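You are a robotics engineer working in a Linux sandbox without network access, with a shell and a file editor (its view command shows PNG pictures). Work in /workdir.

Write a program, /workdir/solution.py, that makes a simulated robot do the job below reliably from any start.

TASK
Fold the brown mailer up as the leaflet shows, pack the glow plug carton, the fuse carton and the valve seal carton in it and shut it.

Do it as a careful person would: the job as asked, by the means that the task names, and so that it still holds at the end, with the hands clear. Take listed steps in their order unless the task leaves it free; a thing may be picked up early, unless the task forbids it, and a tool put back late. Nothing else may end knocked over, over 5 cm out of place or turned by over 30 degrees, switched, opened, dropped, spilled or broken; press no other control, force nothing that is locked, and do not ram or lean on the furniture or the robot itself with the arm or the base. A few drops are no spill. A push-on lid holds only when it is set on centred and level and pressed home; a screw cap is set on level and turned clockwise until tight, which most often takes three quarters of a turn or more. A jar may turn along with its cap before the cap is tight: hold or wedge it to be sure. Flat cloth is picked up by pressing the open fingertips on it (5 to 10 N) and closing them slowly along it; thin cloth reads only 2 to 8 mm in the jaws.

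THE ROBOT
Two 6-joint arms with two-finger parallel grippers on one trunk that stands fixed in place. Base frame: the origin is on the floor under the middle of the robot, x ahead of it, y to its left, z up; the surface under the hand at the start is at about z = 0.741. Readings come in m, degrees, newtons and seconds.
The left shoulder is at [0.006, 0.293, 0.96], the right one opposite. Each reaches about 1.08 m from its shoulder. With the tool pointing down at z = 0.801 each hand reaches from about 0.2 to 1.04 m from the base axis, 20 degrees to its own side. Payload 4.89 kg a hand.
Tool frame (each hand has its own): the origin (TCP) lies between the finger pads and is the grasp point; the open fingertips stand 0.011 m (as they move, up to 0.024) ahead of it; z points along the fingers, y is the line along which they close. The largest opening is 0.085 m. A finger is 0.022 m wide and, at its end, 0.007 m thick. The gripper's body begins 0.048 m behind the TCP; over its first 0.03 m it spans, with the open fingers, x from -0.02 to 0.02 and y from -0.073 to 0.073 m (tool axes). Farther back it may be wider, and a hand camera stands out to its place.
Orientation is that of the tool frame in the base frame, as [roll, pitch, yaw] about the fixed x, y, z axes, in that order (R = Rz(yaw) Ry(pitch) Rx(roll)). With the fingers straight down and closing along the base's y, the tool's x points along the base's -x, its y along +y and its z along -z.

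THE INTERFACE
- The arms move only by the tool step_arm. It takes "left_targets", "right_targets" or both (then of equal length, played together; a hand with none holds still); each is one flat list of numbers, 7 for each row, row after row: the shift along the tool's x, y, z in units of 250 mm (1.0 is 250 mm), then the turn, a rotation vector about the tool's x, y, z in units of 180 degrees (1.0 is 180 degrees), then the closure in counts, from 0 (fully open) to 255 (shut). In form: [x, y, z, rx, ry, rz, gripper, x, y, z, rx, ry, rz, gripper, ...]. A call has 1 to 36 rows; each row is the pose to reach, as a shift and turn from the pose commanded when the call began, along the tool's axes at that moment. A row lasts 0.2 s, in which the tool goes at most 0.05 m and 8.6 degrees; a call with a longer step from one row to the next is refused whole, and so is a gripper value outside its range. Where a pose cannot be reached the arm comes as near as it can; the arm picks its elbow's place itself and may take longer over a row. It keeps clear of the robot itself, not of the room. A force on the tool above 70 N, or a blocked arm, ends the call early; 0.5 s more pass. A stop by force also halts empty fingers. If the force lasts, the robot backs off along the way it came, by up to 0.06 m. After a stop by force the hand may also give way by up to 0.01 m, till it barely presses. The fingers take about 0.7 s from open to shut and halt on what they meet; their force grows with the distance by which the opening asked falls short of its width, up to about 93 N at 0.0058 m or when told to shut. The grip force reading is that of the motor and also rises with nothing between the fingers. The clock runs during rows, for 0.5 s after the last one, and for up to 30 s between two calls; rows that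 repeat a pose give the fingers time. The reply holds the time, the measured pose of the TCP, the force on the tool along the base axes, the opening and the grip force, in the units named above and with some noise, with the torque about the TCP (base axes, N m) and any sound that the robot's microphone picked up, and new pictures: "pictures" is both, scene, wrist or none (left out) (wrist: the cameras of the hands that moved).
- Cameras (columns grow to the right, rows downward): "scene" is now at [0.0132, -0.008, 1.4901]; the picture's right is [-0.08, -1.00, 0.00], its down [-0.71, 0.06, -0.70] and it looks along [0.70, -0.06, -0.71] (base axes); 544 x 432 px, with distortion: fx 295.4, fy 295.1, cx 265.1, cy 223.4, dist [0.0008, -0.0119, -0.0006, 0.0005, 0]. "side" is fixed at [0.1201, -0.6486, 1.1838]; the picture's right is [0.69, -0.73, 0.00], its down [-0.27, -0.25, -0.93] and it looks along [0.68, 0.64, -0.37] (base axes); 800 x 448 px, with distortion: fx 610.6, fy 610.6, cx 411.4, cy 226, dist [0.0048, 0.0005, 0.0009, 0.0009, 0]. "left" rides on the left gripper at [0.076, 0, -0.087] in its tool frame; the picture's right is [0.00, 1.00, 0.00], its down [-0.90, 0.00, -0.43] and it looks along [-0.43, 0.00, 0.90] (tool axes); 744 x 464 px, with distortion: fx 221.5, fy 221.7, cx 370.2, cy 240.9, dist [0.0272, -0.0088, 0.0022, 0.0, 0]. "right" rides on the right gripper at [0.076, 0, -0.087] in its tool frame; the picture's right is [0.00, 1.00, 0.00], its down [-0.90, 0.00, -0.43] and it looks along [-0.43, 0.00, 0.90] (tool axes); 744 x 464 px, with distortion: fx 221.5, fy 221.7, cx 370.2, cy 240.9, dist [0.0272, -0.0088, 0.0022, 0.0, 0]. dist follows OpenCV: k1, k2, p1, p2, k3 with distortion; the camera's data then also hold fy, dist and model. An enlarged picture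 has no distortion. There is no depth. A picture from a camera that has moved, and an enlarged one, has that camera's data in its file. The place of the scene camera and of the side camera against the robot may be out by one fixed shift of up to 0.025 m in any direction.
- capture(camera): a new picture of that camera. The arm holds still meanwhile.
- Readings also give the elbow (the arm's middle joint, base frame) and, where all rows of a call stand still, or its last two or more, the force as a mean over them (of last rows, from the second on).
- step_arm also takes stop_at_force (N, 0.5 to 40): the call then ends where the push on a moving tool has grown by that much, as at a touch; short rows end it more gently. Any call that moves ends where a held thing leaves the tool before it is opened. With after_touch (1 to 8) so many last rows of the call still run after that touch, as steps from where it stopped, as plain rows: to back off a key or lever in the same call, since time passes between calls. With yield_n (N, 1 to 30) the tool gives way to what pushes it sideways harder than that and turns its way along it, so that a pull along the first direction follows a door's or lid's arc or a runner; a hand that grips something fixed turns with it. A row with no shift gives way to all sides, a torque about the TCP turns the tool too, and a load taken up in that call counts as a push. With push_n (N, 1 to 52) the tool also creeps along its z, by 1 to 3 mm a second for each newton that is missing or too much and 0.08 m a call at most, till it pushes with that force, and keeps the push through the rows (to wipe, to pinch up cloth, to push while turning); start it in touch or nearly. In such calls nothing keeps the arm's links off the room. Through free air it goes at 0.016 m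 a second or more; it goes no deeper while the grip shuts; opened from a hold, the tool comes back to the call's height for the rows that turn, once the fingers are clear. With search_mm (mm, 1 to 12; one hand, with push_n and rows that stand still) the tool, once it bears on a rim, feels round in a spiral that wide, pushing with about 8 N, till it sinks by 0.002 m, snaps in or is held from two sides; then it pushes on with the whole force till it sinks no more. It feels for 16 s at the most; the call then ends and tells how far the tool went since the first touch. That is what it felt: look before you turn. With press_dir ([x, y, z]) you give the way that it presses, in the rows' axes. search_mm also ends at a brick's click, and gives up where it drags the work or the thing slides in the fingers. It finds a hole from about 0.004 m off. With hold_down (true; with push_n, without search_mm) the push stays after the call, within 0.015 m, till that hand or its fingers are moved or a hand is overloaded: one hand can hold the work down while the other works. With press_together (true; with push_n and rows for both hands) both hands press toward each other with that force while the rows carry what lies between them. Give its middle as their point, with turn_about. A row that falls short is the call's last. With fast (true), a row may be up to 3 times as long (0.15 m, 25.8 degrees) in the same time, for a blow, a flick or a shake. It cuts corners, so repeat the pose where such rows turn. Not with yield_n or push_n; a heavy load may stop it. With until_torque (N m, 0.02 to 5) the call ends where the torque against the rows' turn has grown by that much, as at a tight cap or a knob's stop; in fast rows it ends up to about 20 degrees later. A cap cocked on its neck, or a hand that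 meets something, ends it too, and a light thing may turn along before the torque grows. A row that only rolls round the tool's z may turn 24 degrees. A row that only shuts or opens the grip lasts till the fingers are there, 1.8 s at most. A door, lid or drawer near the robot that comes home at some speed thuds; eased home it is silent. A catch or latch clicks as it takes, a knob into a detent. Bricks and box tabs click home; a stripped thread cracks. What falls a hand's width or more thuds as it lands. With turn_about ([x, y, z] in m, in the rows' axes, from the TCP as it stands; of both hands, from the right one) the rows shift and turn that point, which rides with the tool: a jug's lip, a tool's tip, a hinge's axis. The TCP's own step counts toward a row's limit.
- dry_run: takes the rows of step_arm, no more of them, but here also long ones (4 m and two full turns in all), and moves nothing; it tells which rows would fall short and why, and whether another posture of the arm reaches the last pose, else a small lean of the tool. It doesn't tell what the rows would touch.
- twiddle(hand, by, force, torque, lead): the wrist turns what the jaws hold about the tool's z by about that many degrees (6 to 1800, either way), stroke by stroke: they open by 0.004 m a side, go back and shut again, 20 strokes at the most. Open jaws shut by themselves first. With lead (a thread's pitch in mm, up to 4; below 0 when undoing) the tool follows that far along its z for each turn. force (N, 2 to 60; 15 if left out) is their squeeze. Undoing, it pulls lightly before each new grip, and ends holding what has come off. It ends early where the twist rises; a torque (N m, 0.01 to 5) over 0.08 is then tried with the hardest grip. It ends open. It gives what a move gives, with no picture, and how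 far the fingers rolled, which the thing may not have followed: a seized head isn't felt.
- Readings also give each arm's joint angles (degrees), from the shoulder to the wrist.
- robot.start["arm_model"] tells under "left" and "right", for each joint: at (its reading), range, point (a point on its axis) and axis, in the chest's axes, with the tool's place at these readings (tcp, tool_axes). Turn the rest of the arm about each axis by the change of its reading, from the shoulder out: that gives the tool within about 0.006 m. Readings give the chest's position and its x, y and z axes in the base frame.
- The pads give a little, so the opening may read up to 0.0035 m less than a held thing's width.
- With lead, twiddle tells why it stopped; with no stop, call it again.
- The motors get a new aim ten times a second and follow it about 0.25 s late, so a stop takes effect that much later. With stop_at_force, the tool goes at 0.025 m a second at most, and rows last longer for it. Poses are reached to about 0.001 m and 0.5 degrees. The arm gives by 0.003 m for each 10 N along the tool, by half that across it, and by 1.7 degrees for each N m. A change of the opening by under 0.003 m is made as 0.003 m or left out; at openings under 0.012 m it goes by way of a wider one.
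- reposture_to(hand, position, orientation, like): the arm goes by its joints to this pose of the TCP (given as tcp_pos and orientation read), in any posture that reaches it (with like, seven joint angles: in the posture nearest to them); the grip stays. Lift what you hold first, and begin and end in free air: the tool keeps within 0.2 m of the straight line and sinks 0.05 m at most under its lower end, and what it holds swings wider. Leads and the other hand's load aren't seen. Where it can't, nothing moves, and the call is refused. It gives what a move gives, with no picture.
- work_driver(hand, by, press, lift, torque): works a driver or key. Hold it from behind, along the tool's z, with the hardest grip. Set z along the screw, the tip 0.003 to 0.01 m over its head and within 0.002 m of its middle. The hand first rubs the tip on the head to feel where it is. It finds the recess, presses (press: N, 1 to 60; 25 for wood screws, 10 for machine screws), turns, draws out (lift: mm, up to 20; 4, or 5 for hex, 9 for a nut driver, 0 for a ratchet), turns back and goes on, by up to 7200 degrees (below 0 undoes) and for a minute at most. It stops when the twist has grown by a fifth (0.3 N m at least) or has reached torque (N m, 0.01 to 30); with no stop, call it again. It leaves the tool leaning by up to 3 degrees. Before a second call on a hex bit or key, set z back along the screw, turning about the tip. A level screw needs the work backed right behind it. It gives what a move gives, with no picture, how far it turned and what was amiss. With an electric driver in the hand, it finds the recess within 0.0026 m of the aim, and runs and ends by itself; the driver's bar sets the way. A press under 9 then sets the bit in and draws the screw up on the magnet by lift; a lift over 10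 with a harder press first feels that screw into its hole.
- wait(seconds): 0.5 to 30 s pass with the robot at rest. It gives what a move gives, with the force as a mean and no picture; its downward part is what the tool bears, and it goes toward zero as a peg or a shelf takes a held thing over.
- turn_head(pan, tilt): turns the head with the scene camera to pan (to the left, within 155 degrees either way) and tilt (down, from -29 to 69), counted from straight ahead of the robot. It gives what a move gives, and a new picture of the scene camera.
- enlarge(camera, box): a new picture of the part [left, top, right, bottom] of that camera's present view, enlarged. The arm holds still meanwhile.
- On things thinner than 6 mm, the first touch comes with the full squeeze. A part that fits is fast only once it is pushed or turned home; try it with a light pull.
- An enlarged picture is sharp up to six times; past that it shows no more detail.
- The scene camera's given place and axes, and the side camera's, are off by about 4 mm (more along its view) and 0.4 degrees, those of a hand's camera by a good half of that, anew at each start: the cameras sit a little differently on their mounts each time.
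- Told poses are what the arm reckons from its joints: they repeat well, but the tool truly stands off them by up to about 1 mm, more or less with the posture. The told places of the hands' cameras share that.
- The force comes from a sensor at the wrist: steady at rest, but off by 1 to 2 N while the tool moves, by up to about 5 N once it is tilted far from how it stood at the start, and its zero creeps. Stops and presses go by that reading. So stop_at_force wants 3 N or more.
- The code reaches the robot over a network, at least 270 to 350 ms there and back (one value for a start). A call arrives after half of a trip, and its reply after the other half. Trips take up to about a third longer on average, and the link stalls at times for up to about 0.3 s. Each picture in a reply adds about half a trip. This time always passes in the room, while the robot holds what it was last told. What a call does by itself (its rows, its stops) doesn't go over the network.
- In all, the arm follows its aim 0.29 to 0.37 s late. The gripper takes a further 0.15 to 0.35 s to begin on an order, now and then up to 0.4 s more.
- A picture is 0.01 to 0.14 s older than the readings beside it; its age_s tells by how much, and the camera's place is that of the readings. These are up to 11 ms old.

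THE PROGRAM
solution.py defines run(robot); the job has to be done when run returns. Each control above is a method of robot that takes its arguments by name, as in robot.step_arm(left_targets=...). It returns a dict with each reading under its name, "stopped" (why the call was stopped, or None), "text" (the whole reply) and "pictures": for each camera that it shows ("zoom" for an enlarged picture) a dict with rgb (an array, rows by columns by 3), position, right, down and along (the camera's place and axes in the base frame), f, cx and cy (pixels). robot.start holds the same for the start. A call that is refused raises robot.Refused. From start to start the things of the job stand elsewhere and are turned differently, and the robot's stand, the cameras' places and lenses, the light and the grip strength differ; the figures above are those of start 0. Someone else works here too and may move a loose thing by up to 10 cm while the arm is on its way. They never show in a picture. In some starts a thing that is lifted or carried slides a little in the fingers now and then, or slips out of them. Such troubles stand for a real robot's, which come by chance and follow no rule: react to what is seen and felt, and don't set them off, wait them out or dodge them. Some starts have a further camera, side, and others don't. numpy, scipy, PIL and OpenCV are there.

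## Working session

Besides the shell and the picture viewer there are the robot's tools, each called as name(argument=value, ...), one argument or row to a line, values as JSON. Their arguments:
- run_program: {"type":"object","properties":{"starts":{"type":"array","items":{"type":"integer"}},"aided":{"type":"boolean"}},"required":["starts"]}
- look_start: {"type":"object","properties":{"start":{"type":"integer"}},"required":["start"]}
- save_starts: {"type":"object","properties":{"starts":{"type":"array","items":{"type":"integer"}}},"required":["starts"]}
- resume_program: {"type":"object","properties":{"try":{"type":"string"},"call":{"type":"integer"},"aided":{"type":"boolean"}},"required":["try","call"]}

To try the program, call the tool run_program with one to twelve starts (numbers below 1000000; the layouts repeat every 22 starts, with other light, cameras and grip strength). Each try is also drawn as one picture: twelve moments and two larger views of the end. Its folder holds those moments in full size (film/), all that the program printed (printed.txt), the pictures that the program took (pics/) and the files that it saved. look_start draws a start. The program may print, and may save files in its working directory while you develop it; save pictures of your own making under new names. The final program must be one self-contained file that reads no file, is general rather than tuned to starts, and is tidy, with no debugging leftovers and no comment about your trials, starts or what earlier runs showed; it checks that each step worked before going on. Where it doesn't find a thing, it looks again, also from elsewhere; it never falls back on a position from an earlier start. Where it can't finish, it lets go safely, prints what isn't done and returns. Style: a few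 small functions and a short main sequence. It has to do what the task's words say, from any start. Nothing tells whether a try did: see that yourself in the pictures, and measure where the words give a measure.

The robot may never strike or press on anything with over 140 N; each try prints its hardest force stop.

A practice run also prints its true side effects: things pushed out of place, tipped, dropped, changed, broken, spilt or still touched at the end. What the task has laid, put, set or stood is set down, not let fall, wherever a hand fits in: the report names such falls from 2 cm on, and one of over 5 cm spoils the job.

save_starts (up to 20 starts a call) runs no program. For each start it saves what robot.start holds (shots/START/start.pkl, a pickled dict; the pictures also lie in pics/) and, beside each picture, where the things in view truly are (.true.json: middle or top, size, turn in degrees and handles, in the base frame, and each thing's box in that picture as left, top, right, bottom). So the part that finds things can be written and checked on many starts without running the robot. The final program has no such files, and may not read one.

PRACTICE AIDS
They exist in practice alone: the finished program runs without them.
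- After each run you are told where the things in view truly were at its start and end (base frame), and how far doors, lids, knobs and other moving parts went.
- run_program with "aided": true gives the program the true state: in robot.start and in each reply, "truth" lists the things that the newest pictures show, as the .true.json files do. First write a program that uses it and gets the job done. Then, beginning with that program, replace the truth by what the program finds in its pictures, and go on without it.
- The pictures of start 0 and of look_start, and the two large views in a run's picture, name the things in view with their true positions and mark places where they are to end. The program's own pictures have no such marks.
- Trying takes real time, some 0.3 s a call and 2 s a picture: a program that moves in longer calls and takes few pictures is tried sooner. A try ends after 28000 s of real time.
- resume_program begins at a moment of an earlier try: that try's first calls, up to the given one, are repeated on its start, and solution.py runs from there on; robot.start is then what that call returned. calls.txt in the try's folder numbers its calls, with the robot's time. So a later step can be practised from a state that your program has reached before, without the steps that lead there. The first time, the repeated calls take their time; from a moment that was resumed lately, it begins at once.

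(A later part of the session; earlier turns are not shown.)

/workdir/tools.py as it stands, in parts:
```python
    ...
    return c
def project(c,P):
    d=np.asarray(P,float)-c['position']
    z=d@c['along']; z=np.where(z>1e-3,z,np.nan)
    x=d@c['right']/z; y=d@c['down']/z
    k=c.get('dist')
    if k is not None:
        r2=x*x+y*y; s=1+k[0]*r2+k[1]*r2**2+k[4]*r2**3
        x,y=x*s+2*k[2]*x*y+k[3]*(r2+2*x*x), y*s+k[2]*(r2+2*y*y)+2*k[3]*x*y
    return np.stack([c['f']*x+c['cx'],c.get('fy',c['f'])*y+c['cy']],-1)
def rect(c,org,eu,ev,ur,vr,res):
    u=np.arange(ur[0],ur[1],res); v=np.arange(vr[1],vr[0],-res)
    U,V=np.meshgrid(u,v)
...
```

View /workdir/tmp/a.png

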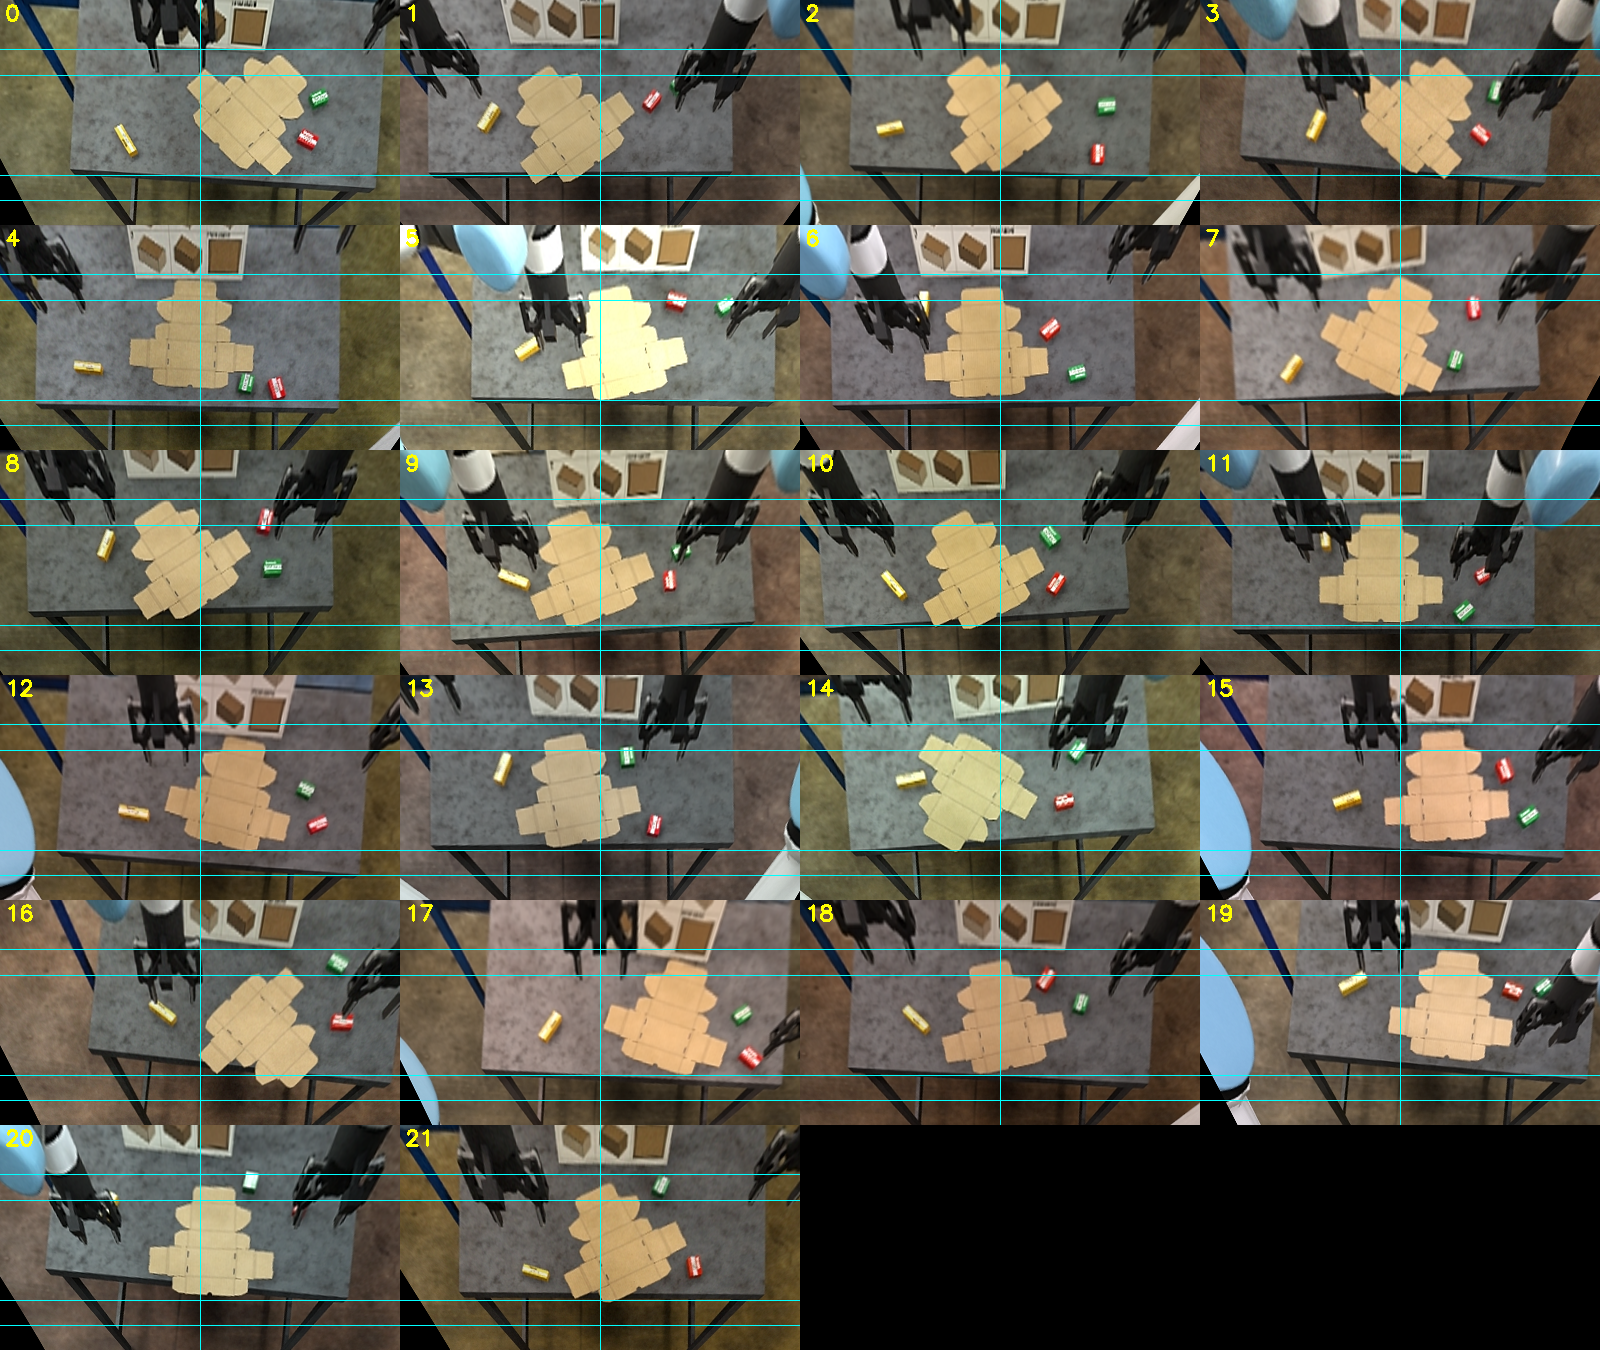

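```bash
cd /workdir; cat > base.py <<'EOF'
import numpy as np, cv2, json, time
from scipy.spatial.transform import Rotation as Rot, Slerp
np.set_printoptions(precision=1, suppress=True, linewidth=160)
TIP=0.024
def pose_of(r,h):
    return np.array(r[h+'_tcp_pos'],float), Rot.from_euler('xyz',r[h+'_orientation'],degrees=True).as_matrix()
def down(yaw):
    return Rot.from_euler('xyz',[180,0,180+yaw],degrees=True).as_matrix()
def rot(ax,deg): return Rot.from_euler(ax,deg,degrees=True).as_matrix()
def V(*a): return np.array(a,float)
class Arms:
    def __init__(s,robot):
        s.robot=robot; s.last=robot.start
        s.cmd={h:pose_of(robot.start,h) for h in('left','right')}
        s.grip={h:(255 if robot.start[h+'_gripper_width']<0.004 else int(np.clip((0.085-robot.start[h+'_gripper_width'])/0.085*255,0,255))) for h in s.cmd}
    def rows(s,h,path):
        p0,R0=s.cmd[h]; out=[]
        for p,R,g in path:
            out+=list(R0.T@(p-p0)/0.25)+list(Rot.from_matrix(R0.T@R).as_rotvec()/np.pi)+[g]
        return [float(x) for x in out]
    def dense(s,h,way,step=0.04,turn=8):
        p0,R0=s.cmd[h]; out=[]
        for p,R,g in way:
            rv=Rot.from_matrix(R0.T@R).as_rotvec()
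            n=int(max(1,np.ceil(np.linalg.norm(p-p0)/step),np.ceil(np.degrees(np.linalg.norm(rv))/turn)))
            out+=[(p0+(p-p0)*k/n,R0@Rot.from_rotvec(rv*k/n).as_matrix(),g) for k in range(1,n+1)]
            p0,R0=p,R
        return out
    def play(s,paths,pictures='none',**kw):
        n=max(len(v) for v in paths.values())
        paths={h:v+[v[-1]]*(n-len(v)) for h,v in paths.items()}
        for i in range(0,n,36):
            a={h+'_targets':s.rows(h,v[i:i+36]) for h,v in paths.items()}
            r=s.robot.step_arm(pictures=pictures if i+36>=n else 'none',**a,**kw)
            s.last=r
            for h,v in paths.items():
                e=v[i:i+36][-1]; s.cmd[h]=(e[0],e[1]); s.grip[h]=e[2]
            odd=[l for l in r['text'].split('\n') if not l.startswith(('clock','left_','right_','chest','head')) and 'joints allow' not in l]
            if odd: print('   !',odd)
            if r['stopped'] or 'push_n' in kw or 'out of reach' in r['text']:
                for h in paths: s.cmd[h]=pose_of(r,h)
                if r['stopped']: break
        return r
class Box:
    """box frame in mm"""
    def __init__(s,A,o,yaw):
        s.A=A; s.o=np.array(o,float); s.R=rot('z',yaw)
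    def P(s,p): return s.o+s.R@(np.array(p,float)/1000)
    def loc(s,p): return s.R.T@(p-s.o)*1000
    def pose(s,p,R,g,off=(0,0,24)):
        Rw=s.R@R
        return (s.P(p)-Rw@(np.array(off)/1000),Rw,g)
    def go(s,h,way,step=0.04,**kw):
        r=s.A.play({h:s.A.dense(h,way,step)},**kw); return r
    def where(s,h,off=(0,0,24)):
        p,R=pose_of(s.A.last,h); return s.loc(p+R@(np.array(off)/1000))
    def log(s,h,tag='',off=(0,0,24)):
        r=s.A.last; p,R=s.A.cmd[h]
        print(f"{r['clock']:.1f}",tag,h[0],'at',s.where(h,off),'cmd',s.loc(p+R@(np.array(off)/1000)),'F',s.R.T@V(*r[h+'_ft_force']),'w',r[h+'_gripper_width'],angles(r))
def ori(z,x):
    z=V(*z); z/=np.linalg.norm(z); x=V(*x); x=x-z*(x@z); x/=np.linalg.norm(x)
    return np.column_stack([x,np.cross(z,x),z])
def angles(r):
    out=[]
    for t in r.get('truth') or []:
        if 'now' in t: out.append(''.join(w[0] for w in t['name'].split()[2:])+'=%.0f'%t['now'])
        elif t['name']=='brown mailer': out.append('M%s %s t%s'%(t['centre'],t['yaw'],t['tilt']))
    return ' '.join(sorted(out))
def truth_box(A,r=None):
    r=r or A.last
    th={t['name']:t for t in r['truth']}
    m=th['brown mailer']; a=np.radians(m['yaw']); c=V(*m['centre']); ang=[]
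    for n,t in th.items():
        if 'wall top' in n and abs(t['centre'][2]-c[2])<0.01:
            d=V(*t['centre'])-c; b=np.arctan2(d[1],d[0])+(np.pi if 'left' in n else 0)
            ang.append((b-a+np.pi)%(2*np.pi)-np.pi)
    if ang: a+=np.mean(ang)
    c[2]=m['foot_top_z'][0]
    return Box(A,c,np.degrees(a))
EOF
cat > main.py <<'EOF'
def run(robot):
    A=Arms(robot); B=truth_box(A)
    t0=time.time()
    D=ori((0,0,-1),(0,-1,0))
    DL=ori((0.3,0,-1),(0,-1,0))
    B.go('left',[B.pose((-70,30,120),DL,255),B.pose((-70,30,15),DL,255)]); B.log('left')
    B.go('left',[B.pose((-70,30,-5),DL,255)],stop_at_force=4); B.log('left','touch')
    A.play({'left':[A.cmd['left']+(255,)]*6},push_n=20,hold_down=True); B.log('left','hold')
    # right: finger x along the hinge, tilted 12 deg, closed
    th=np.radians(8)
    R=ori((0,np.sin(th),-np.cos(th)),(1,0,0))
    sg=np.sign(R[1,1]); off=(0,7*sg,24)
    B.go('right',[B.pose((50,-135,120),R,255,off),B.pose((50,-135,12),R,255,off)]); B.log('right','',off)
    B.go('right',[B.pose((50,-135,-5),R,255,off)],stop_at_force=4); B.log('right','touch',off)
    A.last=robot.wait(seconds=0.5); B.log('right','wait',off)
    z=B.where('right',off)[2]
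    B.go('right',[B.pose((50,-135,z+1.5),R,255,off)]); B.log('right','lift',off)
    robot.enlarge(camera='right',box=[280,180,460,292])
    B.go('right',[B.pose((50,-118,z+1.5),R,255,off)],stop_at_force=6); B.log('right','edge',off)
    A.last=robot.wait(seconds=0.5); B.log('right','wait',off)
    p=B.where('right',off); rad=-56.5-p[1]-1.0; z0=p[2]
    for a0,a1 in ((0,10),(10,25),(25,45),(45,60)):
        way=[B.pose((50,-56.5-rad*np.cos(np.radians(a)),z0+rad*np.sin(np.radians(a))),R,255,off) for a in np.linspace(a0,a1,5)[1:]]
        B.go('right',way+[way[-1]]*3,pictures='scene'); B.log('right',f'arc{a1}',off)
    print('real',time.time()-t0)
EOF
cat base.py main.py > solution.py
```

```text
(no output)
```

run_program(
  starts=[4],
  aided=true,
)

```text
start 4: the program ran to its end; ended at 29 s after 14 calls; force stops 0; side effects: post box is still touched; picture: runs/005_start4/film.png
truly, at the start (base frame, m): brown mailer middle [0.765, 0.031, 0.751], turned -93.0 degrees; glow plug carton middle [0.708, 0.433, 0.758], turned 84.0 degrees; brown mailer inside top [0.769, 0.031, 0.753], turned -93.0 degrees; fuse carton middle [0.626, -0.299, 0.757], turned -164.0 degrees; valve seal carton middle [0.644, -0.181, 0.759], turned 166.0 degrees; brown mailer left front ear middle [0.682, 0.156, 0.751], turned to -0.0 degrees (shut 90.0, open 0.0); brown mailer left inner wall middle [0.777, 0.239, 0.751], turned to 0.0 degrees (shut 90.0, open 0.0); brown mailer right inner wall middle [0.753, -0.176, 0.751], turned to 0.0 degrees (shut 90.0, open 0.0); brown mailer left wall top middle [0.775, 0.202, 0.751], turned to 0.0 degrees (shut 90.0, open 0.0); brown mailer right wall top middle [0.755, -0.139, 0.751], turned to 0.0 degrees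 (shut 90.0, open 0.0); brown mailer right front ear middle [0.669, -0.084, 0.751], turned to -0.0 degrees (shut 90.0, open 0.0); brown mailer left outer wall middle [0.772, 0.164, 0.751], turned to -0.0 degrees (shut 90.0, open 0.0); brown mailer right outer wall middle [0.758, -0.101, 0.751], turned to -0.0 degrees (shut 90.0, open 0.0); brown mailer front wall middle [0.674, 0.036, 0.751], turned to 0.0 degrees (shut 90.0, open 0.0); brown mailer right back ear middle [0.848, -0.094, 0.751], turned to 0.0 degrees (shut 90.0, open 0.0); brown mailer left back ear middle [0.861, 0.146, 0.751], turned to 0.0 degrees (shut 90.0, open 0.0)
truly, at the end (base frame, m): brown mailer middle [0.767, 0.029, 0.751], turned -93.0 degrees; glow plug carton middle [0.708, 0.433, 0.758], turned 84.0 degrees; brown mailer inside top [0.771, 0.029, 0.753], turned -93.0 degrees; fuse carton middle [0.626, -0.299, 0.757], turned -164.0 degrees; valve seal carton middle [0.644, -0.181, 0.759], turned 166.0 degrees; brown mailer left outer wall middle [0.774, 0.162, 0.751], turned to 0.0 degrees (shut 90.0, open 0.0); brown mailer left back ear middle [0.863, 0.144, 0.751], turned to 0.0 degrees (shut 90.0, open 0.0); brown mailer front wall middle [0.676, 0.034, 0.751], turned to -0.0 degrees (shut 90.0, open 0.0); brown mailer back wall middle [0.858, 0.024, 0.751], turned to 0.0 degrees (shut 90.0, open 0.0); brown mailer left wall top middle [0.776, 0.199, 0.751], turned to -0.0 degrees (shut 90.0, open 0.0); brown mailer right front ear middle [0.671, -0.086, 0.751], turned to 0.0 degrees (shut 90.0, open 0.0); brown mailer left front ear middle [0.684, 0.154, 0.751], turned to 0.0 degrees (shut 90.0, open 0.0); brown mailer left inner wall middle [0.778, 0.237, 0.751], turned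 to -0.0 degrees (shut 90.0, open 0.0); brown mailer right outer wall middle [0.759, -0.104, 0.751], turned to -0.0 degrees (shut 90.0, open 0.0); brown mailer left lid wing middle [0.953, 0.131, 0.751], turned to 0.0 degrees (shut 90.0, open 0.0); brown mailer lid middle [0.947, 0.019, 0.751], turned to -0.0 degrees (shut 90.0, open 0.0)
truly, parts that move: brown mailer left front ear turns from 90 (shut) to 0 (open) degrees: -0 at the start, -0 to -0 on the way, 0 at the end; brown mailer left inner wall turns from 90 (shut) to 0 (open) degrees: 0 at the start, 0 to 0 on the way, -0 at the end; brown mailer right inner wall turns from 90 (shut) to 0 (open) degrees: 0 at the start, 0 to 0 on the way, 0 at the end; brown mailer left wall top turns from 90 (shut) to 0 (open) degrees: 0 at the start, 0 to 0 on the way, -0 at the end; brown mailer right wall top turns from 90 (shut) to 0 (open) degrees: 0 at the start, 0 to 0 on the way, 0 at the end; brown mailer right front ear turns from 90 (shut) to 0 (open) degrees: -0 at the start, -0 to -0 on the way, 0 at the end; brown mailer left outer wall turns from 90 (shut) to 0 (open) degrees: -0 at the start, -0 to -0 on the way, 0 at the end; brown mailer right outer wall turns from 90 (shut) to 0 (open) degrees: -0 at the start, -0 to -0 on the way, -0 at the end
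0.751] -93.0 t0 bw=-0 fw=0 l=0 lbe=0 lfe=0 liw=-0 llw=0 low=0 lwt=-0 rbe=0 row=0
7.1 hold l at [-67.6  31.5   2.6] cmd [-67.6  31.5   2.6] F [-2.5 -0.6 20.3] w 0.0 M[0.767, 0.029, 0.751] -93.0 t0 bw=0 fw=0 l=-0 lbe=0 lfe=0 liw=-0 llw=0 low=0 lwt=-0 rbe=0 row=0
10.8  r at [  49.9 -135.4   12. ] cmd [  50. -135.   12.] F [-0.4 -0.4 -0.1] w 0.0 M[0.767, 0.029, 0.751] -93.0 t0 bw=0 fw=0 l=-0 lbe=0 lfe=0 liw=-0 llw=0 low=0 lwt=-0 rfe=0 row=-0
   ! ["stopped in row 1 (right hand): the force on the tool changed by as much as was asked; the commanded pose now lies on the row's line, as far along as the tool got"]
12.5 touch r at [  50.  -135.6    0.8] cmd [  50.  -135.6    0.8] F [-0.4  0.6  0.1] w 0.0 M[0.767, 0.029, 0.751] -93.0 t0 bw=0 fw=0 l=-0 lbe=0 lfe=0 liw=-0 llw=0 low=0 lwt=-0 rfe=0 row=-0
13.8 wait r at [  50.1 -135.3    0.9] cmd [  50.  -135.6    0.8] F [-0.1 -0.2  1.2] w 0.0 M[0.767, 0.029, 0.751] -93.0 t0 bw=0 fw=0 l=-0 lbe=0 lfe=0 liw=-0 llw=0 low=0 lwt=-0 rfe=0 row=-0
14.9 lift r at [  49.9 -134.4    2.5] cmd [  50.  -135.     2.4] F [-0.7 -0.2 -0.2] w 0.0 M[0.767, 0.029, 0.751] -93.0 t0 bw=0 fw=0 l=-0 lbe=0 lfe=0 liw=-0 llw=0 low=0 lwt=-0 rfe=0 row=-0
   ! ["stopped in row 1 (right hand): the force on the tool changed by as much as was asked; the commanded pose now lies on the row's line, as far along as the tool got"]
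17.2 edge r at [  50.1 -119.9    2.7] cmd [  50.1 -119.9    2.7] F [-0.4 -0.4  0.9] w 0.0 M[0.767, 0.029, 0.751] -93.0 t0 bw=0 fw=-0 l=-0 lbe=0 lfe=0 liw=-0 llw=0 low=0 lwt=-0 rfe=0 row=0
18.5 wait r at [  50.  -119.9    2.7] cmd [  50.1 -119.9    2.7] F [ 0.2 -0.5  0.6] w 0.0 M[0.767, 0.029, 0.751] -93.0 t0 bw=0 fw=-0 l=-0 lbe=0 lfe=0 liw=-0 llw=0 low=0 lwt=-0 rfe=0 row=0
20.8 arc10 r at [  49.9 -118.2   13.3] cmd [  50.  -117.9   13.5] F [-0.7 -0.1 -0.5] w 0.0 M[0.767, 0.029, 0.751] -93.0 t0 bw=0 fw=-0 l=-0 lbe=0 lfe=0 liw=-0 llw=0 low=0 lwt=-0 rfe=0 row=-0
23.3 arc25 r at [  49.5 -113.    28.7] cmd [  50. -113.   29.] F [-0.   0.1 -0.5] w 0.0 M[0.767, 0.029, 0.751] -93.0 t0 bw=0 fw=-0 l=-0 lbe=0 lfe=0 liw=-0 llw=0 low=0 lwt=-0 rfe=0 row=-0
25.8 arc45 r at [  49.6 -100.3   46.8] cmd [  50.  -100.6   46.8] F [-0.1 -1.1 -0.3] w 0.0 M[0.767, 0.029, 0.751] -93.0 t0 bw=0 fw=-0 l=-0 lbe=0 lfe=0 liw=-0 llw=0 low=0 lwt=-0 rfe=0 row=-0
28.3 arc60 r at [ 49.3 -87.7  56.1] cmd [ 50.  -87.7  56.7] F [ 1.  -0.4 -0.7] w 0.0 M[0.767, 0.029, 0.751] -93.0 t0 bw=0 fw=-0 l=-0 lbe=0 lfe=0 liw=-0 llw=0 low=0 lwt=-0 rfe=0 row=-0
real 36.772759437561035
```

```bash
cd /workdir; cat $(ls -d runs/* | tail -1)/printed.txt
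```

```text
3.3  l at [-69.9  30.   15.3] cmd [-70.  30.  15.] F [ 0.8 -0.1 -0.4] w 0.0 M[0.765, 0.031, 0.751] -93.0 t0 bw=-0 fw=0 l=-0 lbe=0 lfe=-0 liw=0 llw=0 low=-0 lwt=0 rbe=0 row=-0
   ! ["stopped in row 1 (left hand): the force on the tool changed by as much as was asked; the commanded pose now lies on the row's line, as far along as the tool got"]
5.0 touch l at [-69.9  30.    3.6] cmd [-69.9  30.    3.6] F [0.  1.  0.6] w 0.0 M[0.765, 0.031, 0.751] -93.0 t0 bw=-0 fw=0 l=0 lbe=0 lfe=0 liw=-0 llw=0 low=0 lwt=-0 rbe=0 row=0
7.1 hold l at [-67.6  31.5   2.6] cmd [-67.6  31.5   2.6] F [-2.5 -0.6 20.3] w 0.0 M[0.767, 0.029, 0.751] -93.0 t0 bw=0 fw=0 l=-0 lbe=0 lfe=0 liw=-0 llw=0 low=0 lwt=-0 rbe=0 row=0
10.8  r at [  49.9 -135.4   12. ] cmd [  50. -135.   12.] F [-0.4 -0.4 -0.1] w 0.0 M[0.767, 0.029, 0.751] -93.0 t0 bw=0 fw=0 l=-0 lbe=0 lfe=0 liw=-0 llw=0 low=0 lwt=-0 rfe=0 row=-0
   ! ["stopped in row 1 (right hand): the force on the tool changed by as much as was asked; the commanded pose now lies on the row's line, as far along as the tool got"]
12.5 touch r at [  50.  -135.6    0.8] cmd [  50.  -135.6    0.8] F [-0.4  0.6  0.1] w 0.0 M[0.767, 0.029, 0.751] -93.0 t0 bw=0 fw=0 l=-0 lbe=0 lfe=0 liw=-0 llw=0 low=0 lwt=-0 rfe=0 row=-0
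13.8 wait r at [  50.1 -135.3    0.9] cmd [  50.  -135.6    0.8] F [-0.1 -0.2  1.2] w 0.0 M[0.767, 0.029, 0.751] -93.0 t0 bw=0 fw=0 l=-0 lbe=0 lfe=0 liw=-0 llw=0 low=0 lwt=-0 rfe=0 row=-0
14.9 lift r at [  49.9 -134.4    2.5] cmd [  50.  -135.     2.4] F [-0.7 -0.2 -0.2] w 0.0 M[0.767, 0.029, 0.751] -93.0 t0 bw=0 fw=0 l=-0 lbe=0 lfe=0 liw=-0 llw=0 low=0 lwt=-0 rfe=0 row=-0
   ! ["stopped in row 1 (right hand): the force on the tool changed by as much as was asked; the commanded pose now lies on the row's line, as far along as the tool got"]
17.2 edge r at [  50.1 -119.9    2.7] cmd [  50.1 -119.9    2.7] F [-0.4 -0.4  0.9] w 0.0 M[0.767, 0.029, 0.751] -93.0 t0 bw=0 fw=-0 l=-0 lbe=0 lfe=0 liw=-0 llw=0 low=0 lwt=-0 rfe=0 row=0
18.5 wait r at [  50.  -119.9    2.7] cmd [  50.1 -119.9    2.7] F [ 0.2 -0.5  0.6] w 0.0 M[0.767, 0.029, 0.751] -93.0 t0 bw=0 fw=-0 l=-0 lbe=0 lfe=0 liw=-0 llw=0 low=0 lwt=-0 rfe=0 row=0
20.8 arc10 r at [  49.9 -118.2   13.3] cmd [  50.  -117.9   13.5] F [-0.7 -0.1 -0.5] w 0.0 M[0.767, 0.029, 0.751] -93.0 t0 bw=0 fw=-0 l=-0 lbe=0 lfe=0 liw=-0 llw=0 low=0 lwt=-0 rfe=0 row=-0
23.3 arc25 r at [  49.5 -113.    28.7] cmd [  50. -113.   29.] F [-0.   0.1 -0.5] w 0.0 M[0.767, 0.029, 0.751] -93.0 t0 bw=0 fw=-0 l=-0 lbe=0 lfe=0 liw=-0 llw=0 low=0 lwt=-0 rfe=0 row=-0
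25.8 arc45 r at [  49.6 -100.3   46.8] cmd [  50.  -100.6   46.8] F [-0.1 -1.1 -0.3] w 0.0 M[0.767, 0.029, 0.751] -93.0 t0 bw=0 fw=-0 l=-0 lbe=0 lfe=0 liw=-0 llw=0 low=0 lwt=-0 rfe=0 row=-0
28.3 arc60 r at [ 49.3 -87.7  56.1] cmd [ 50.  -87.7  56.7] F [ 1.  -0.4 -0.7] w 0.0 M[0.767, 0.029, 0.751] -93.0 t0 bw=0 fw=-0 l=-0 lbe=0 lfe=0 liw=-0 llw=0 low=0 lwt=-0 rfe=0 row=-0
real 36.772759437561035
```

```bash
cd /workdir; ls runs/005_start4/pics runs/005_start4/film; cat runs/005_start4/calls.txt
```

```text
runs/005_start4/film:
00_0s.png
01_7s.png
02_7s.png
03_13s.png
04_19s.png
05_21s.png
06_21s.png
07_23s.png
08_26s.png
09_28s.png
10_28s.png
11_29s.png

runs/005_start4/pics:
000_left.json
000_left.png
000_right.json
000_right.png
000_scene.json
000_scene.png
000_side.json
000_side.png
010_zoom.json
010_zoom.png
014_scene.json
014_scene.png
015_scene.json
015_scene.png
016_scene.json
016_scene.png
017_scene.json
017_scene.png
1 3.3 s step_arm
2 5.0 s step_arm
3 7.1 s step_arm
4 10.8 s step_arm
5 12.5 s step_arm
6 13.8 s wait
7 14.9 s step_arm
8 15.2 s enlarge
9 17.2 s step_arm
10 18.5 s wait
11 20.8 s step_arm
12 23.3 s step_arm
13 25.8 s step_arm
14 28.3 s step_arm
```

View /workdir/runs/005_start4/film.png

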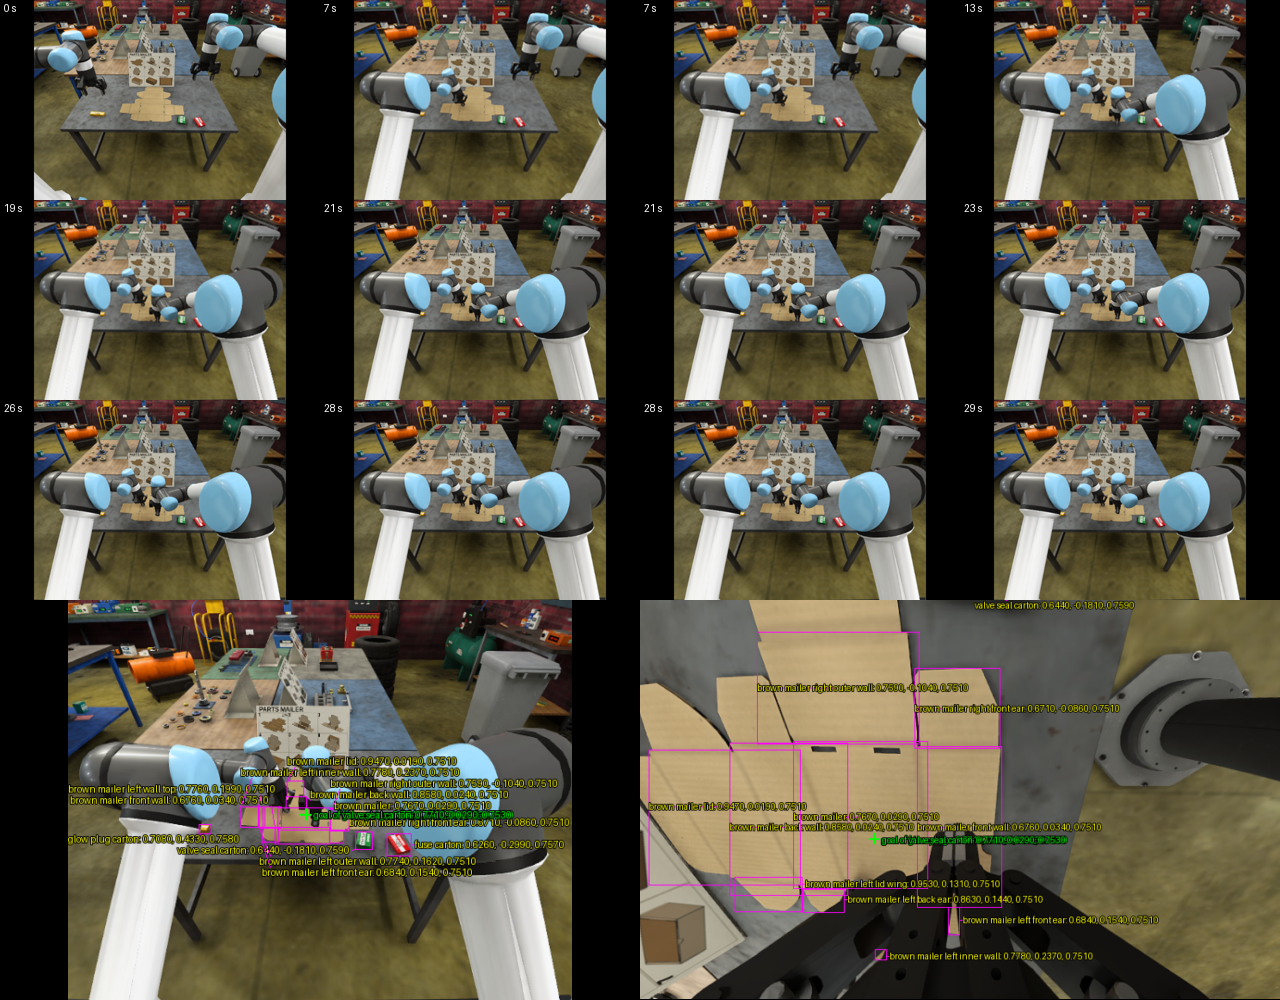

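View /workdir/runs/005_start4/pics/010_zoom.png

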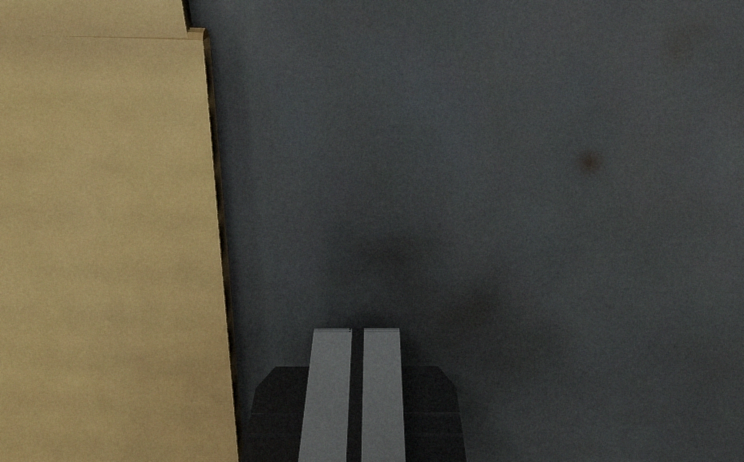

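```bash
cd /workdir; python3 - <<'EOF'
s=open('base.py').read()
s=s.replace("""    out=[]
    for t in r.get('truth') or []:""","""    out=[]
    if not r.get('pictures'): return ''
    for t in r.get('truth') or []:""")
s=s.replace("if odd: print('   !',odd)","if odd: print('   !',[o[:40] if 'as much as was asked' in o else o for o in odd])")
s+='''
def project(c,P):
    d=np.asarray(P,float)-c['position']; z=d@c['along']
    return np.stack([c['f']*(d@c['right'])/z+c['cx'],c['f']*(d@c['down'])/z+c['cy']],-1)
def zoom(A,cam,P,half,c=None):
    c=c or A.robot.start['pictures'][cam]
    q=project(c,P); h=half*c['f']/np.linalg.norm(P-c['position']); H,W=c['rgb'].shape[:2]
    hx=h*W/H
    b=[max(0,q[0]-hx),max(0,q[1]-h),min(W,q[0]+hx),min(H,q[1]+h)]
    r=A.robot.enlarge(camera=cam,box=[int(x) for x in b]); return r
'''
open('base.py','w').write(s)
EOF
cat > main.py <<'EOF'
def run(robot):
    A=Arms(robot); B=truth_box(A)
    t0=time.time()
    DL=ori((0.3,0,-1),(0,-1,0))
    B.go('left',[B.pose((-70,30,120),DL,255),B.pose((-70,30,15),DL,255)]); B.log('left')
    B.go('left',[B.pose((-70,30,-5),DL,255)],stop_at_force=4); B.log('left','touch')
    z=B.where('left')[2]
    B.go('left',[B.pose((-70,30,z-6),DL,255)]*4); B.log('left','hold')
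    th=np.radians(12)
    R=ori((0,np.sin(th),-np.cos(th)),(1,0,0))
    sg=np.sign(R[1,1]); off=(0,-42.5*sg,11)
    G=0
    B.go('right',[B.pose((50,-135,120),R,G,off),B.pose((50,-135,12),R,G,off)]); B.log('right','',off)
    B.go('right',[B.pose((50,-135,-5),R,G,off)],stop_at_force=4); B.log('right','touch',off)
    A.last=robot.wait(seconds=0.5); B.log('right','wait',off)
    z=B.where('right',off)[2]
    B.go('right',[B.pose((50,-135,z+0.3),R,G,off)]); B.log('right','lift',off)
    B.go('right',[B.pose((50,-118,z+0.3),R,G,off)],stop_at_force=5); B.log('right','edge',off)
    p=B.where('right',off); rad=-56.5-p[1]-2.0; z0=z+0.3
    B.go('right',[B.pose((50,-56.5-rad,z0),R,G,off)]*4); B.log('right','press',off)
    robot.capture(camera='right')
    for a0,a1 in ((0,10),(10,25),(25,45),(45,60)):
        way=[B.pose((50,-56.5-rad*np.cos(np.radians(a)),z0+rad*np.sin(np.radians(a))),R,G,off) for a in np.linspace(a0,a1,5)[1:]]
        B.go('right',way+[way[-1]]*3,pictures='wrist'); B.log('right',f'arc{a1}',off)
    print('real',time.time()-t0)
EOF
cat base.py main.py > solution.py; cat > last.sh <<'EOF'
d=$(ls -d runs/* | sort -t/ -k2 -n | tail -1); echo $d; cat $d/printed.txt | cut -c1-${1:-260}; ls $d/pics | grep png | tr '\n' ' '
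EOF
chmod +x last.sh
```

```text
(no output)
```

run_program(
  starts=[4],
  aided=true,
)

```text
start 4: the program ran to its end; ended at 28 s after 14 calls; force stops 0; side effects: post box is still touched; picture: runs/006_start4/film.png
truly, at the start (base frame, m): brown mailer middle [0.765, 0.031, 0.751], turned -93.0 degrees; glow plug carton middle [0.708, 0.433, 0.758], turned 84.0 degrees; brown mailer inside top [0.769, 0.031, 0.753], turned -93.0 degrees; fuse carton middle [0.626, -0.299, 0.757], turned -164.0 degrees; valve seal carton middle [0.644, -0.181, 0.759], turned 166.0 degrees; brown mailer left front ear middle [0.682, 0.156, 0.751], turned to -0.0 degrees (shut 90.0, open 0.0); brown mailer left inner wall middle [0.777, 0.239, 0.751], turned to 0.0 degrees (shut 90.0, open 0.0); brown mailer right inner wall middle [0.753, -0.176, 0.751], turned to 0.0 degrees (shut 90.0, open 0.0); brown mailer left wall top middle [0.775, 0.202, 0.751], turned to 0.0 degrees (shut 90.0, open 0.0); brown mailer right wall top middle [0.755, -0.139, 0.751], turned to 0.0 degrees (shut 90.0, open 0.0); brown mailer right front ear middle [0.669, -0.084, 0.751], turned to -0.0 degrees (shut 90.0, open 0.0); brown mailer left outer wall middle [0.772, 0.164, 0.751], turned to -0.0 degrees (shut 90.0, open 0.0); brown mailer right outer wall middle [0.758, -0.101, 0.751], turned to -0.0 degrees (shut 90.0, open 0.0); brown mailer front wall middle [0.674, 0.036, 0.751], turned to 0.0 degrees (shut 90.0, open 0.0); brown mailer right back ear middle [0.848, -0.094, 0.751], turned to 0.0 degrees (shut 90.0, open 0.0); brown mailer left back ear middle [0.861, 0.146, 0.751], turned to 0.0 degrees (shut 90.0, open 0.0)
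truly, at the end (base frame, m): brown mailer middle [0.771, 0.032, 0.751], turned -92.0 degrees; glow plug carton middle [0.708, 0.433, 0.758], turned 84.0 degrees; brown mailer inside top [0.775, 0.032, 0.753], turned -92.0 degrees; fuse carton middle [0.626, -0.299, 0.757], turned -164.0 degrees; valve seal carton middle [0.644, -0.181, 0.759], turned 166.0 degrees; brown mailer left outer wall middle [0.775, 0.165, 0.751], turned to 0.0 degrees (shut 90.0, open 0.0); brown mailer left back ear middle [0.864, 0.149, 0.751], turned to 0.0 degrees (shut 90.0, open 0.0); brown mailer front wall middle [0.68, 0.035, 0.751], turned to 0.0 degrees (shut 90.0, open 0.0); brown mailer back wall middle [0.862, 0.029, 0.751], turned to -0.0 degrees (shut 90.0, open 0.0); brown mailer left wall top middle [0.776, 0.203, 0.751], turned to -0.0 degrees (shut 90.0, open 0.0); brown mailer right front ear middle [0.677, -0.085, 0.751], turned to 0.0 degrees (shut 90.0, open 0.0); brown mailer right outer wall middle [0.767, -0.101, 0.751], turned to -0.0 degrees (shut 90.0, open 0.0); brown mailer left front ear middle [0.685, 0.155, 0.751], turned to 0.0 degrees (shut 90.0, open 0.0); brown mailer left inner wall middle [0.777, 0.24, 0.751], turned to -0.0 degrees (shut 90.0, open 0.0); brown mailer right wall top middle [0.765, -0.139, 0.751], turned to 0.0 degrees (shut 90.0, open 0.0); brown mailer left lid wing middle [0.954, 0.139, 0.751], turned to 0.0 degrees (shut 90.0, open 0.0)
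truly, parts that move: brown mailer left front ear turns from 90 (shut) to 0 (open) degrees: -0 at the start, -0 to -0 on the way, 0 at the end; brown mailer left inner wall turns from 90 (shut) to 0 (open) degrees: 0 at the start, 0 to 0 on the way, -0 at the end; brown mailer right inner wall turns from 90 (shut) to 0 (open) degrees: 0 at the start, 0 to 0 on the way, 0 at the end; brown mailer left wall top turns from 90 (shut) to 0 (open) degrees: 0 at the start, 0 to 0 on the way, -0 at the end; brown mailer right wall top turns from 90 (shut) to 0 (open) degrees: 0 at the start, 0 to 0 on the way, 0 at the end; brown mailer right front ear turns from 90 (shut) to 0 (open) degrees: -0 at the start, -0 to -0 on the way, 0 at the end; brown mailer left outer wall turns from 90 (shut) to 0 (open) degrees: -0 at the start, -0 to -0 on the way, 0 at the end; brown mailer right outer wall turns from 90 (shut) to 0 (open) degrees: -0 at the start, -0 to -0 on the way, -0 at the end
3.2  l at [-69.7  30.1  15.2] cmd [-70.  30.  15.] F [ 0.6  0.5 -0.1] w 0.0 
   ! ['stopped in row 1 (left hand): the force ']
5.0 touch l at [-69.9  30.4   3.6] cmd [-69.9  30.4   3.6] F [-0.3  0.6  0.7] w 0.0 
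6.7 hold l at [-69.8  30.1   2.8] cmd [-70.   30.   -2.4] F [-0.3  1.  10.1] w 0.0 
10.4  r at [  48.9 -134.6   12.6] cmd [  50. -135.   12.] F [-0.4 -0.5  0. ] w 0.0851 
   ! ['stopped in row 1 (right hand): the force']
12.1 touch r at [  49.  -134.7    0.2] cmd [  49.  -134.7    0.2] F [-0.1 -0.   0.8] w 0.0851 
13.4 wait r at [  49.  -135.     0.4] cmd [  49.  -134.7    0.2] F [-0.   0.3  0.4] w 0.0851 
14.5 lift r at [  50.4 -134.9    0.4] cmd [  50.  -135.     0.7] F [-0.4 -0.2 -0.3] w 0.0851 
16.1 edge r at [  51.  -118.1    1.1] cmd [  50.  -118.     0.7] F [-0.3 -0.8 -0.1] w 0.0851 
17.9 press r at [  50.8 -116.7    2.2] cmd [  50.  -116.1    0.7] F [ 0.2 -0.6  2.6] w 0.0851 
20.6 arc10 r at [  50.8 -115.4   10.4] cmd [  50.  -115.2   11. ] F [ 0.1  0.4 -0.1] w 0.0851 M[0.771, 0.032, 0.751] -92.0 t0 bw=-0 fw=0 lbe=0 lfe=0 liw=-0 llw=0 low=0 lwt=-0 rfe=0 row=-0 rwt=0
23.1 arc25 r at [  50.7 -111.    25.6] cmd [  50.  -110.5   25.9] F [-0.2 -0.2 -1.5] w 0.0851 M[0.771, 0.032, 0.751] -92.0 t0 bw=-0 fw=0 lbe=0 lfe=0 liw=-0 llw=0 low=0 lwt=-0 rfe=0 row=-0 rwt=0
25.6 arc45 r at [ 50.8 -99.1  43. ] cmd [ 50.  -98.6  42.8] F [-0.3 -0.3 -0.5] w 0.0851 M[0.771, 0.032, 0.751] -92.0 t0 bw=-0 fw=0 lbe=0 lfe=0 liw=-0 llw=0 low=0 lwt=-0 rfe=0 row=-0 rwt=0
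28.1 arc60 r at [ 51.  -87.   52.3] cmd [ 50.  -86.3  52.3] F [ 0.3  0.1 -1.1] w 0.0851 M[0.771, 0.032, 0.751] -92.0 t0 bw=-0 fw=0 lbe=0 lfe=0 liw=-0 llw=0 low=0 lwt=-0 rfe=0 row=-0 rwt=0
real 36.71020293235779
```

```bash
cd /workdir; ls runs/006_start4/pics | grep png; python3 -c "
import cv2,glob,numpy as np
f=sorted(glob.glob('runs/006_start4/pics/0[1-9]*_right.png'))
cv2.imwrite('tmp/a.png',np.hstack([cv2.imread(x) for x in f[:2]]))"
```

```text
000_left.png
000_right.png
000_scene.png
000_side.png
013_right.png
014_right.png
015_right.png
017_right.png
018_right.png
```

View /workdir/tmp/a.png

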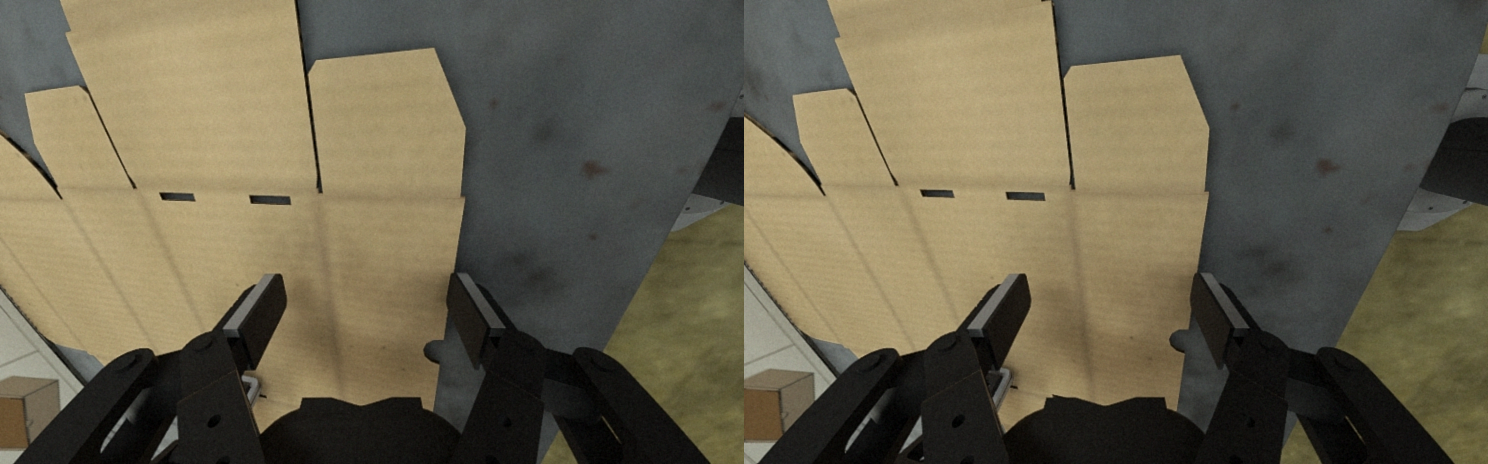

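```bash
cd /workdir; cat > main.py <<'EOF'
def run(robot):
    A=Arms(robot); B=truth_box(A)
    t0=time.time()
    DL=ori((0.4,0,-1),(-1,0,0)); oL=(0,0,11)
    B.go('left',[B.pose((-50,0,120),DL,0,oL),B.pose((-50,0,15),DL,0,oL)]); B.log('left','',oL)
    B.go('left',[B.pose((-50,0,-5),DL,0,oL)],stop_at_force=4); B.log('left','touch',oL)
    A.play({'left':[A.cmd['left']+(0,)]*10},push_n=25,hold_down=True,press_dir=[float(x) for x in A.cmd['left'][1].T@V(0,0,-1)]); B.log('left','hold',oL)
    th=np.radians(10)
    R=ori((-0.0,np.sin(th),-np.cos(th)),(1,0,0))
    sg=np.sign(R[1,1]); off=(0,-42.5*sg,11)
    G=0; u=45
    B.go('right',[B.pose((u,-135,120),R,G,off),B.pose((u,-135,12),R,G,off)]); B.log('right','',off); B.log('left','hold',oL)
    B.go('right',[B.pose((u,-135,-5),R,G,off)],stop_at_force=4); B.log('right','touch',off)
    z=B.where('right',off)[2]
    for v in (-128,-126,-124,-122):
        B.go('right',[B.pose((u,v,z-0.2),R,G,off)]*4); B.log('right','edge',off); B.log('left','hold',oL)
    rad=122-56.5; z0=z
    for a0,a1 in ((0,5),(5,10),(10,25),(25,45),(45,60)):
        way=[B.pose((u,-56.5-rad*np.cos(np.radians(a)),z0+rad*np.sin(np.radians(a))),R,G,off) for a in np.linspace(a0,a1,5)[1:]]
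        B.go('right',way+[way[-1]]*3,pictures='wrist'); B.log('right',f'arc{a1}',off)
    print('real',time.time()-t0)
EOF
cat base.py main.py > solution.py
```

```text
(no output)
```

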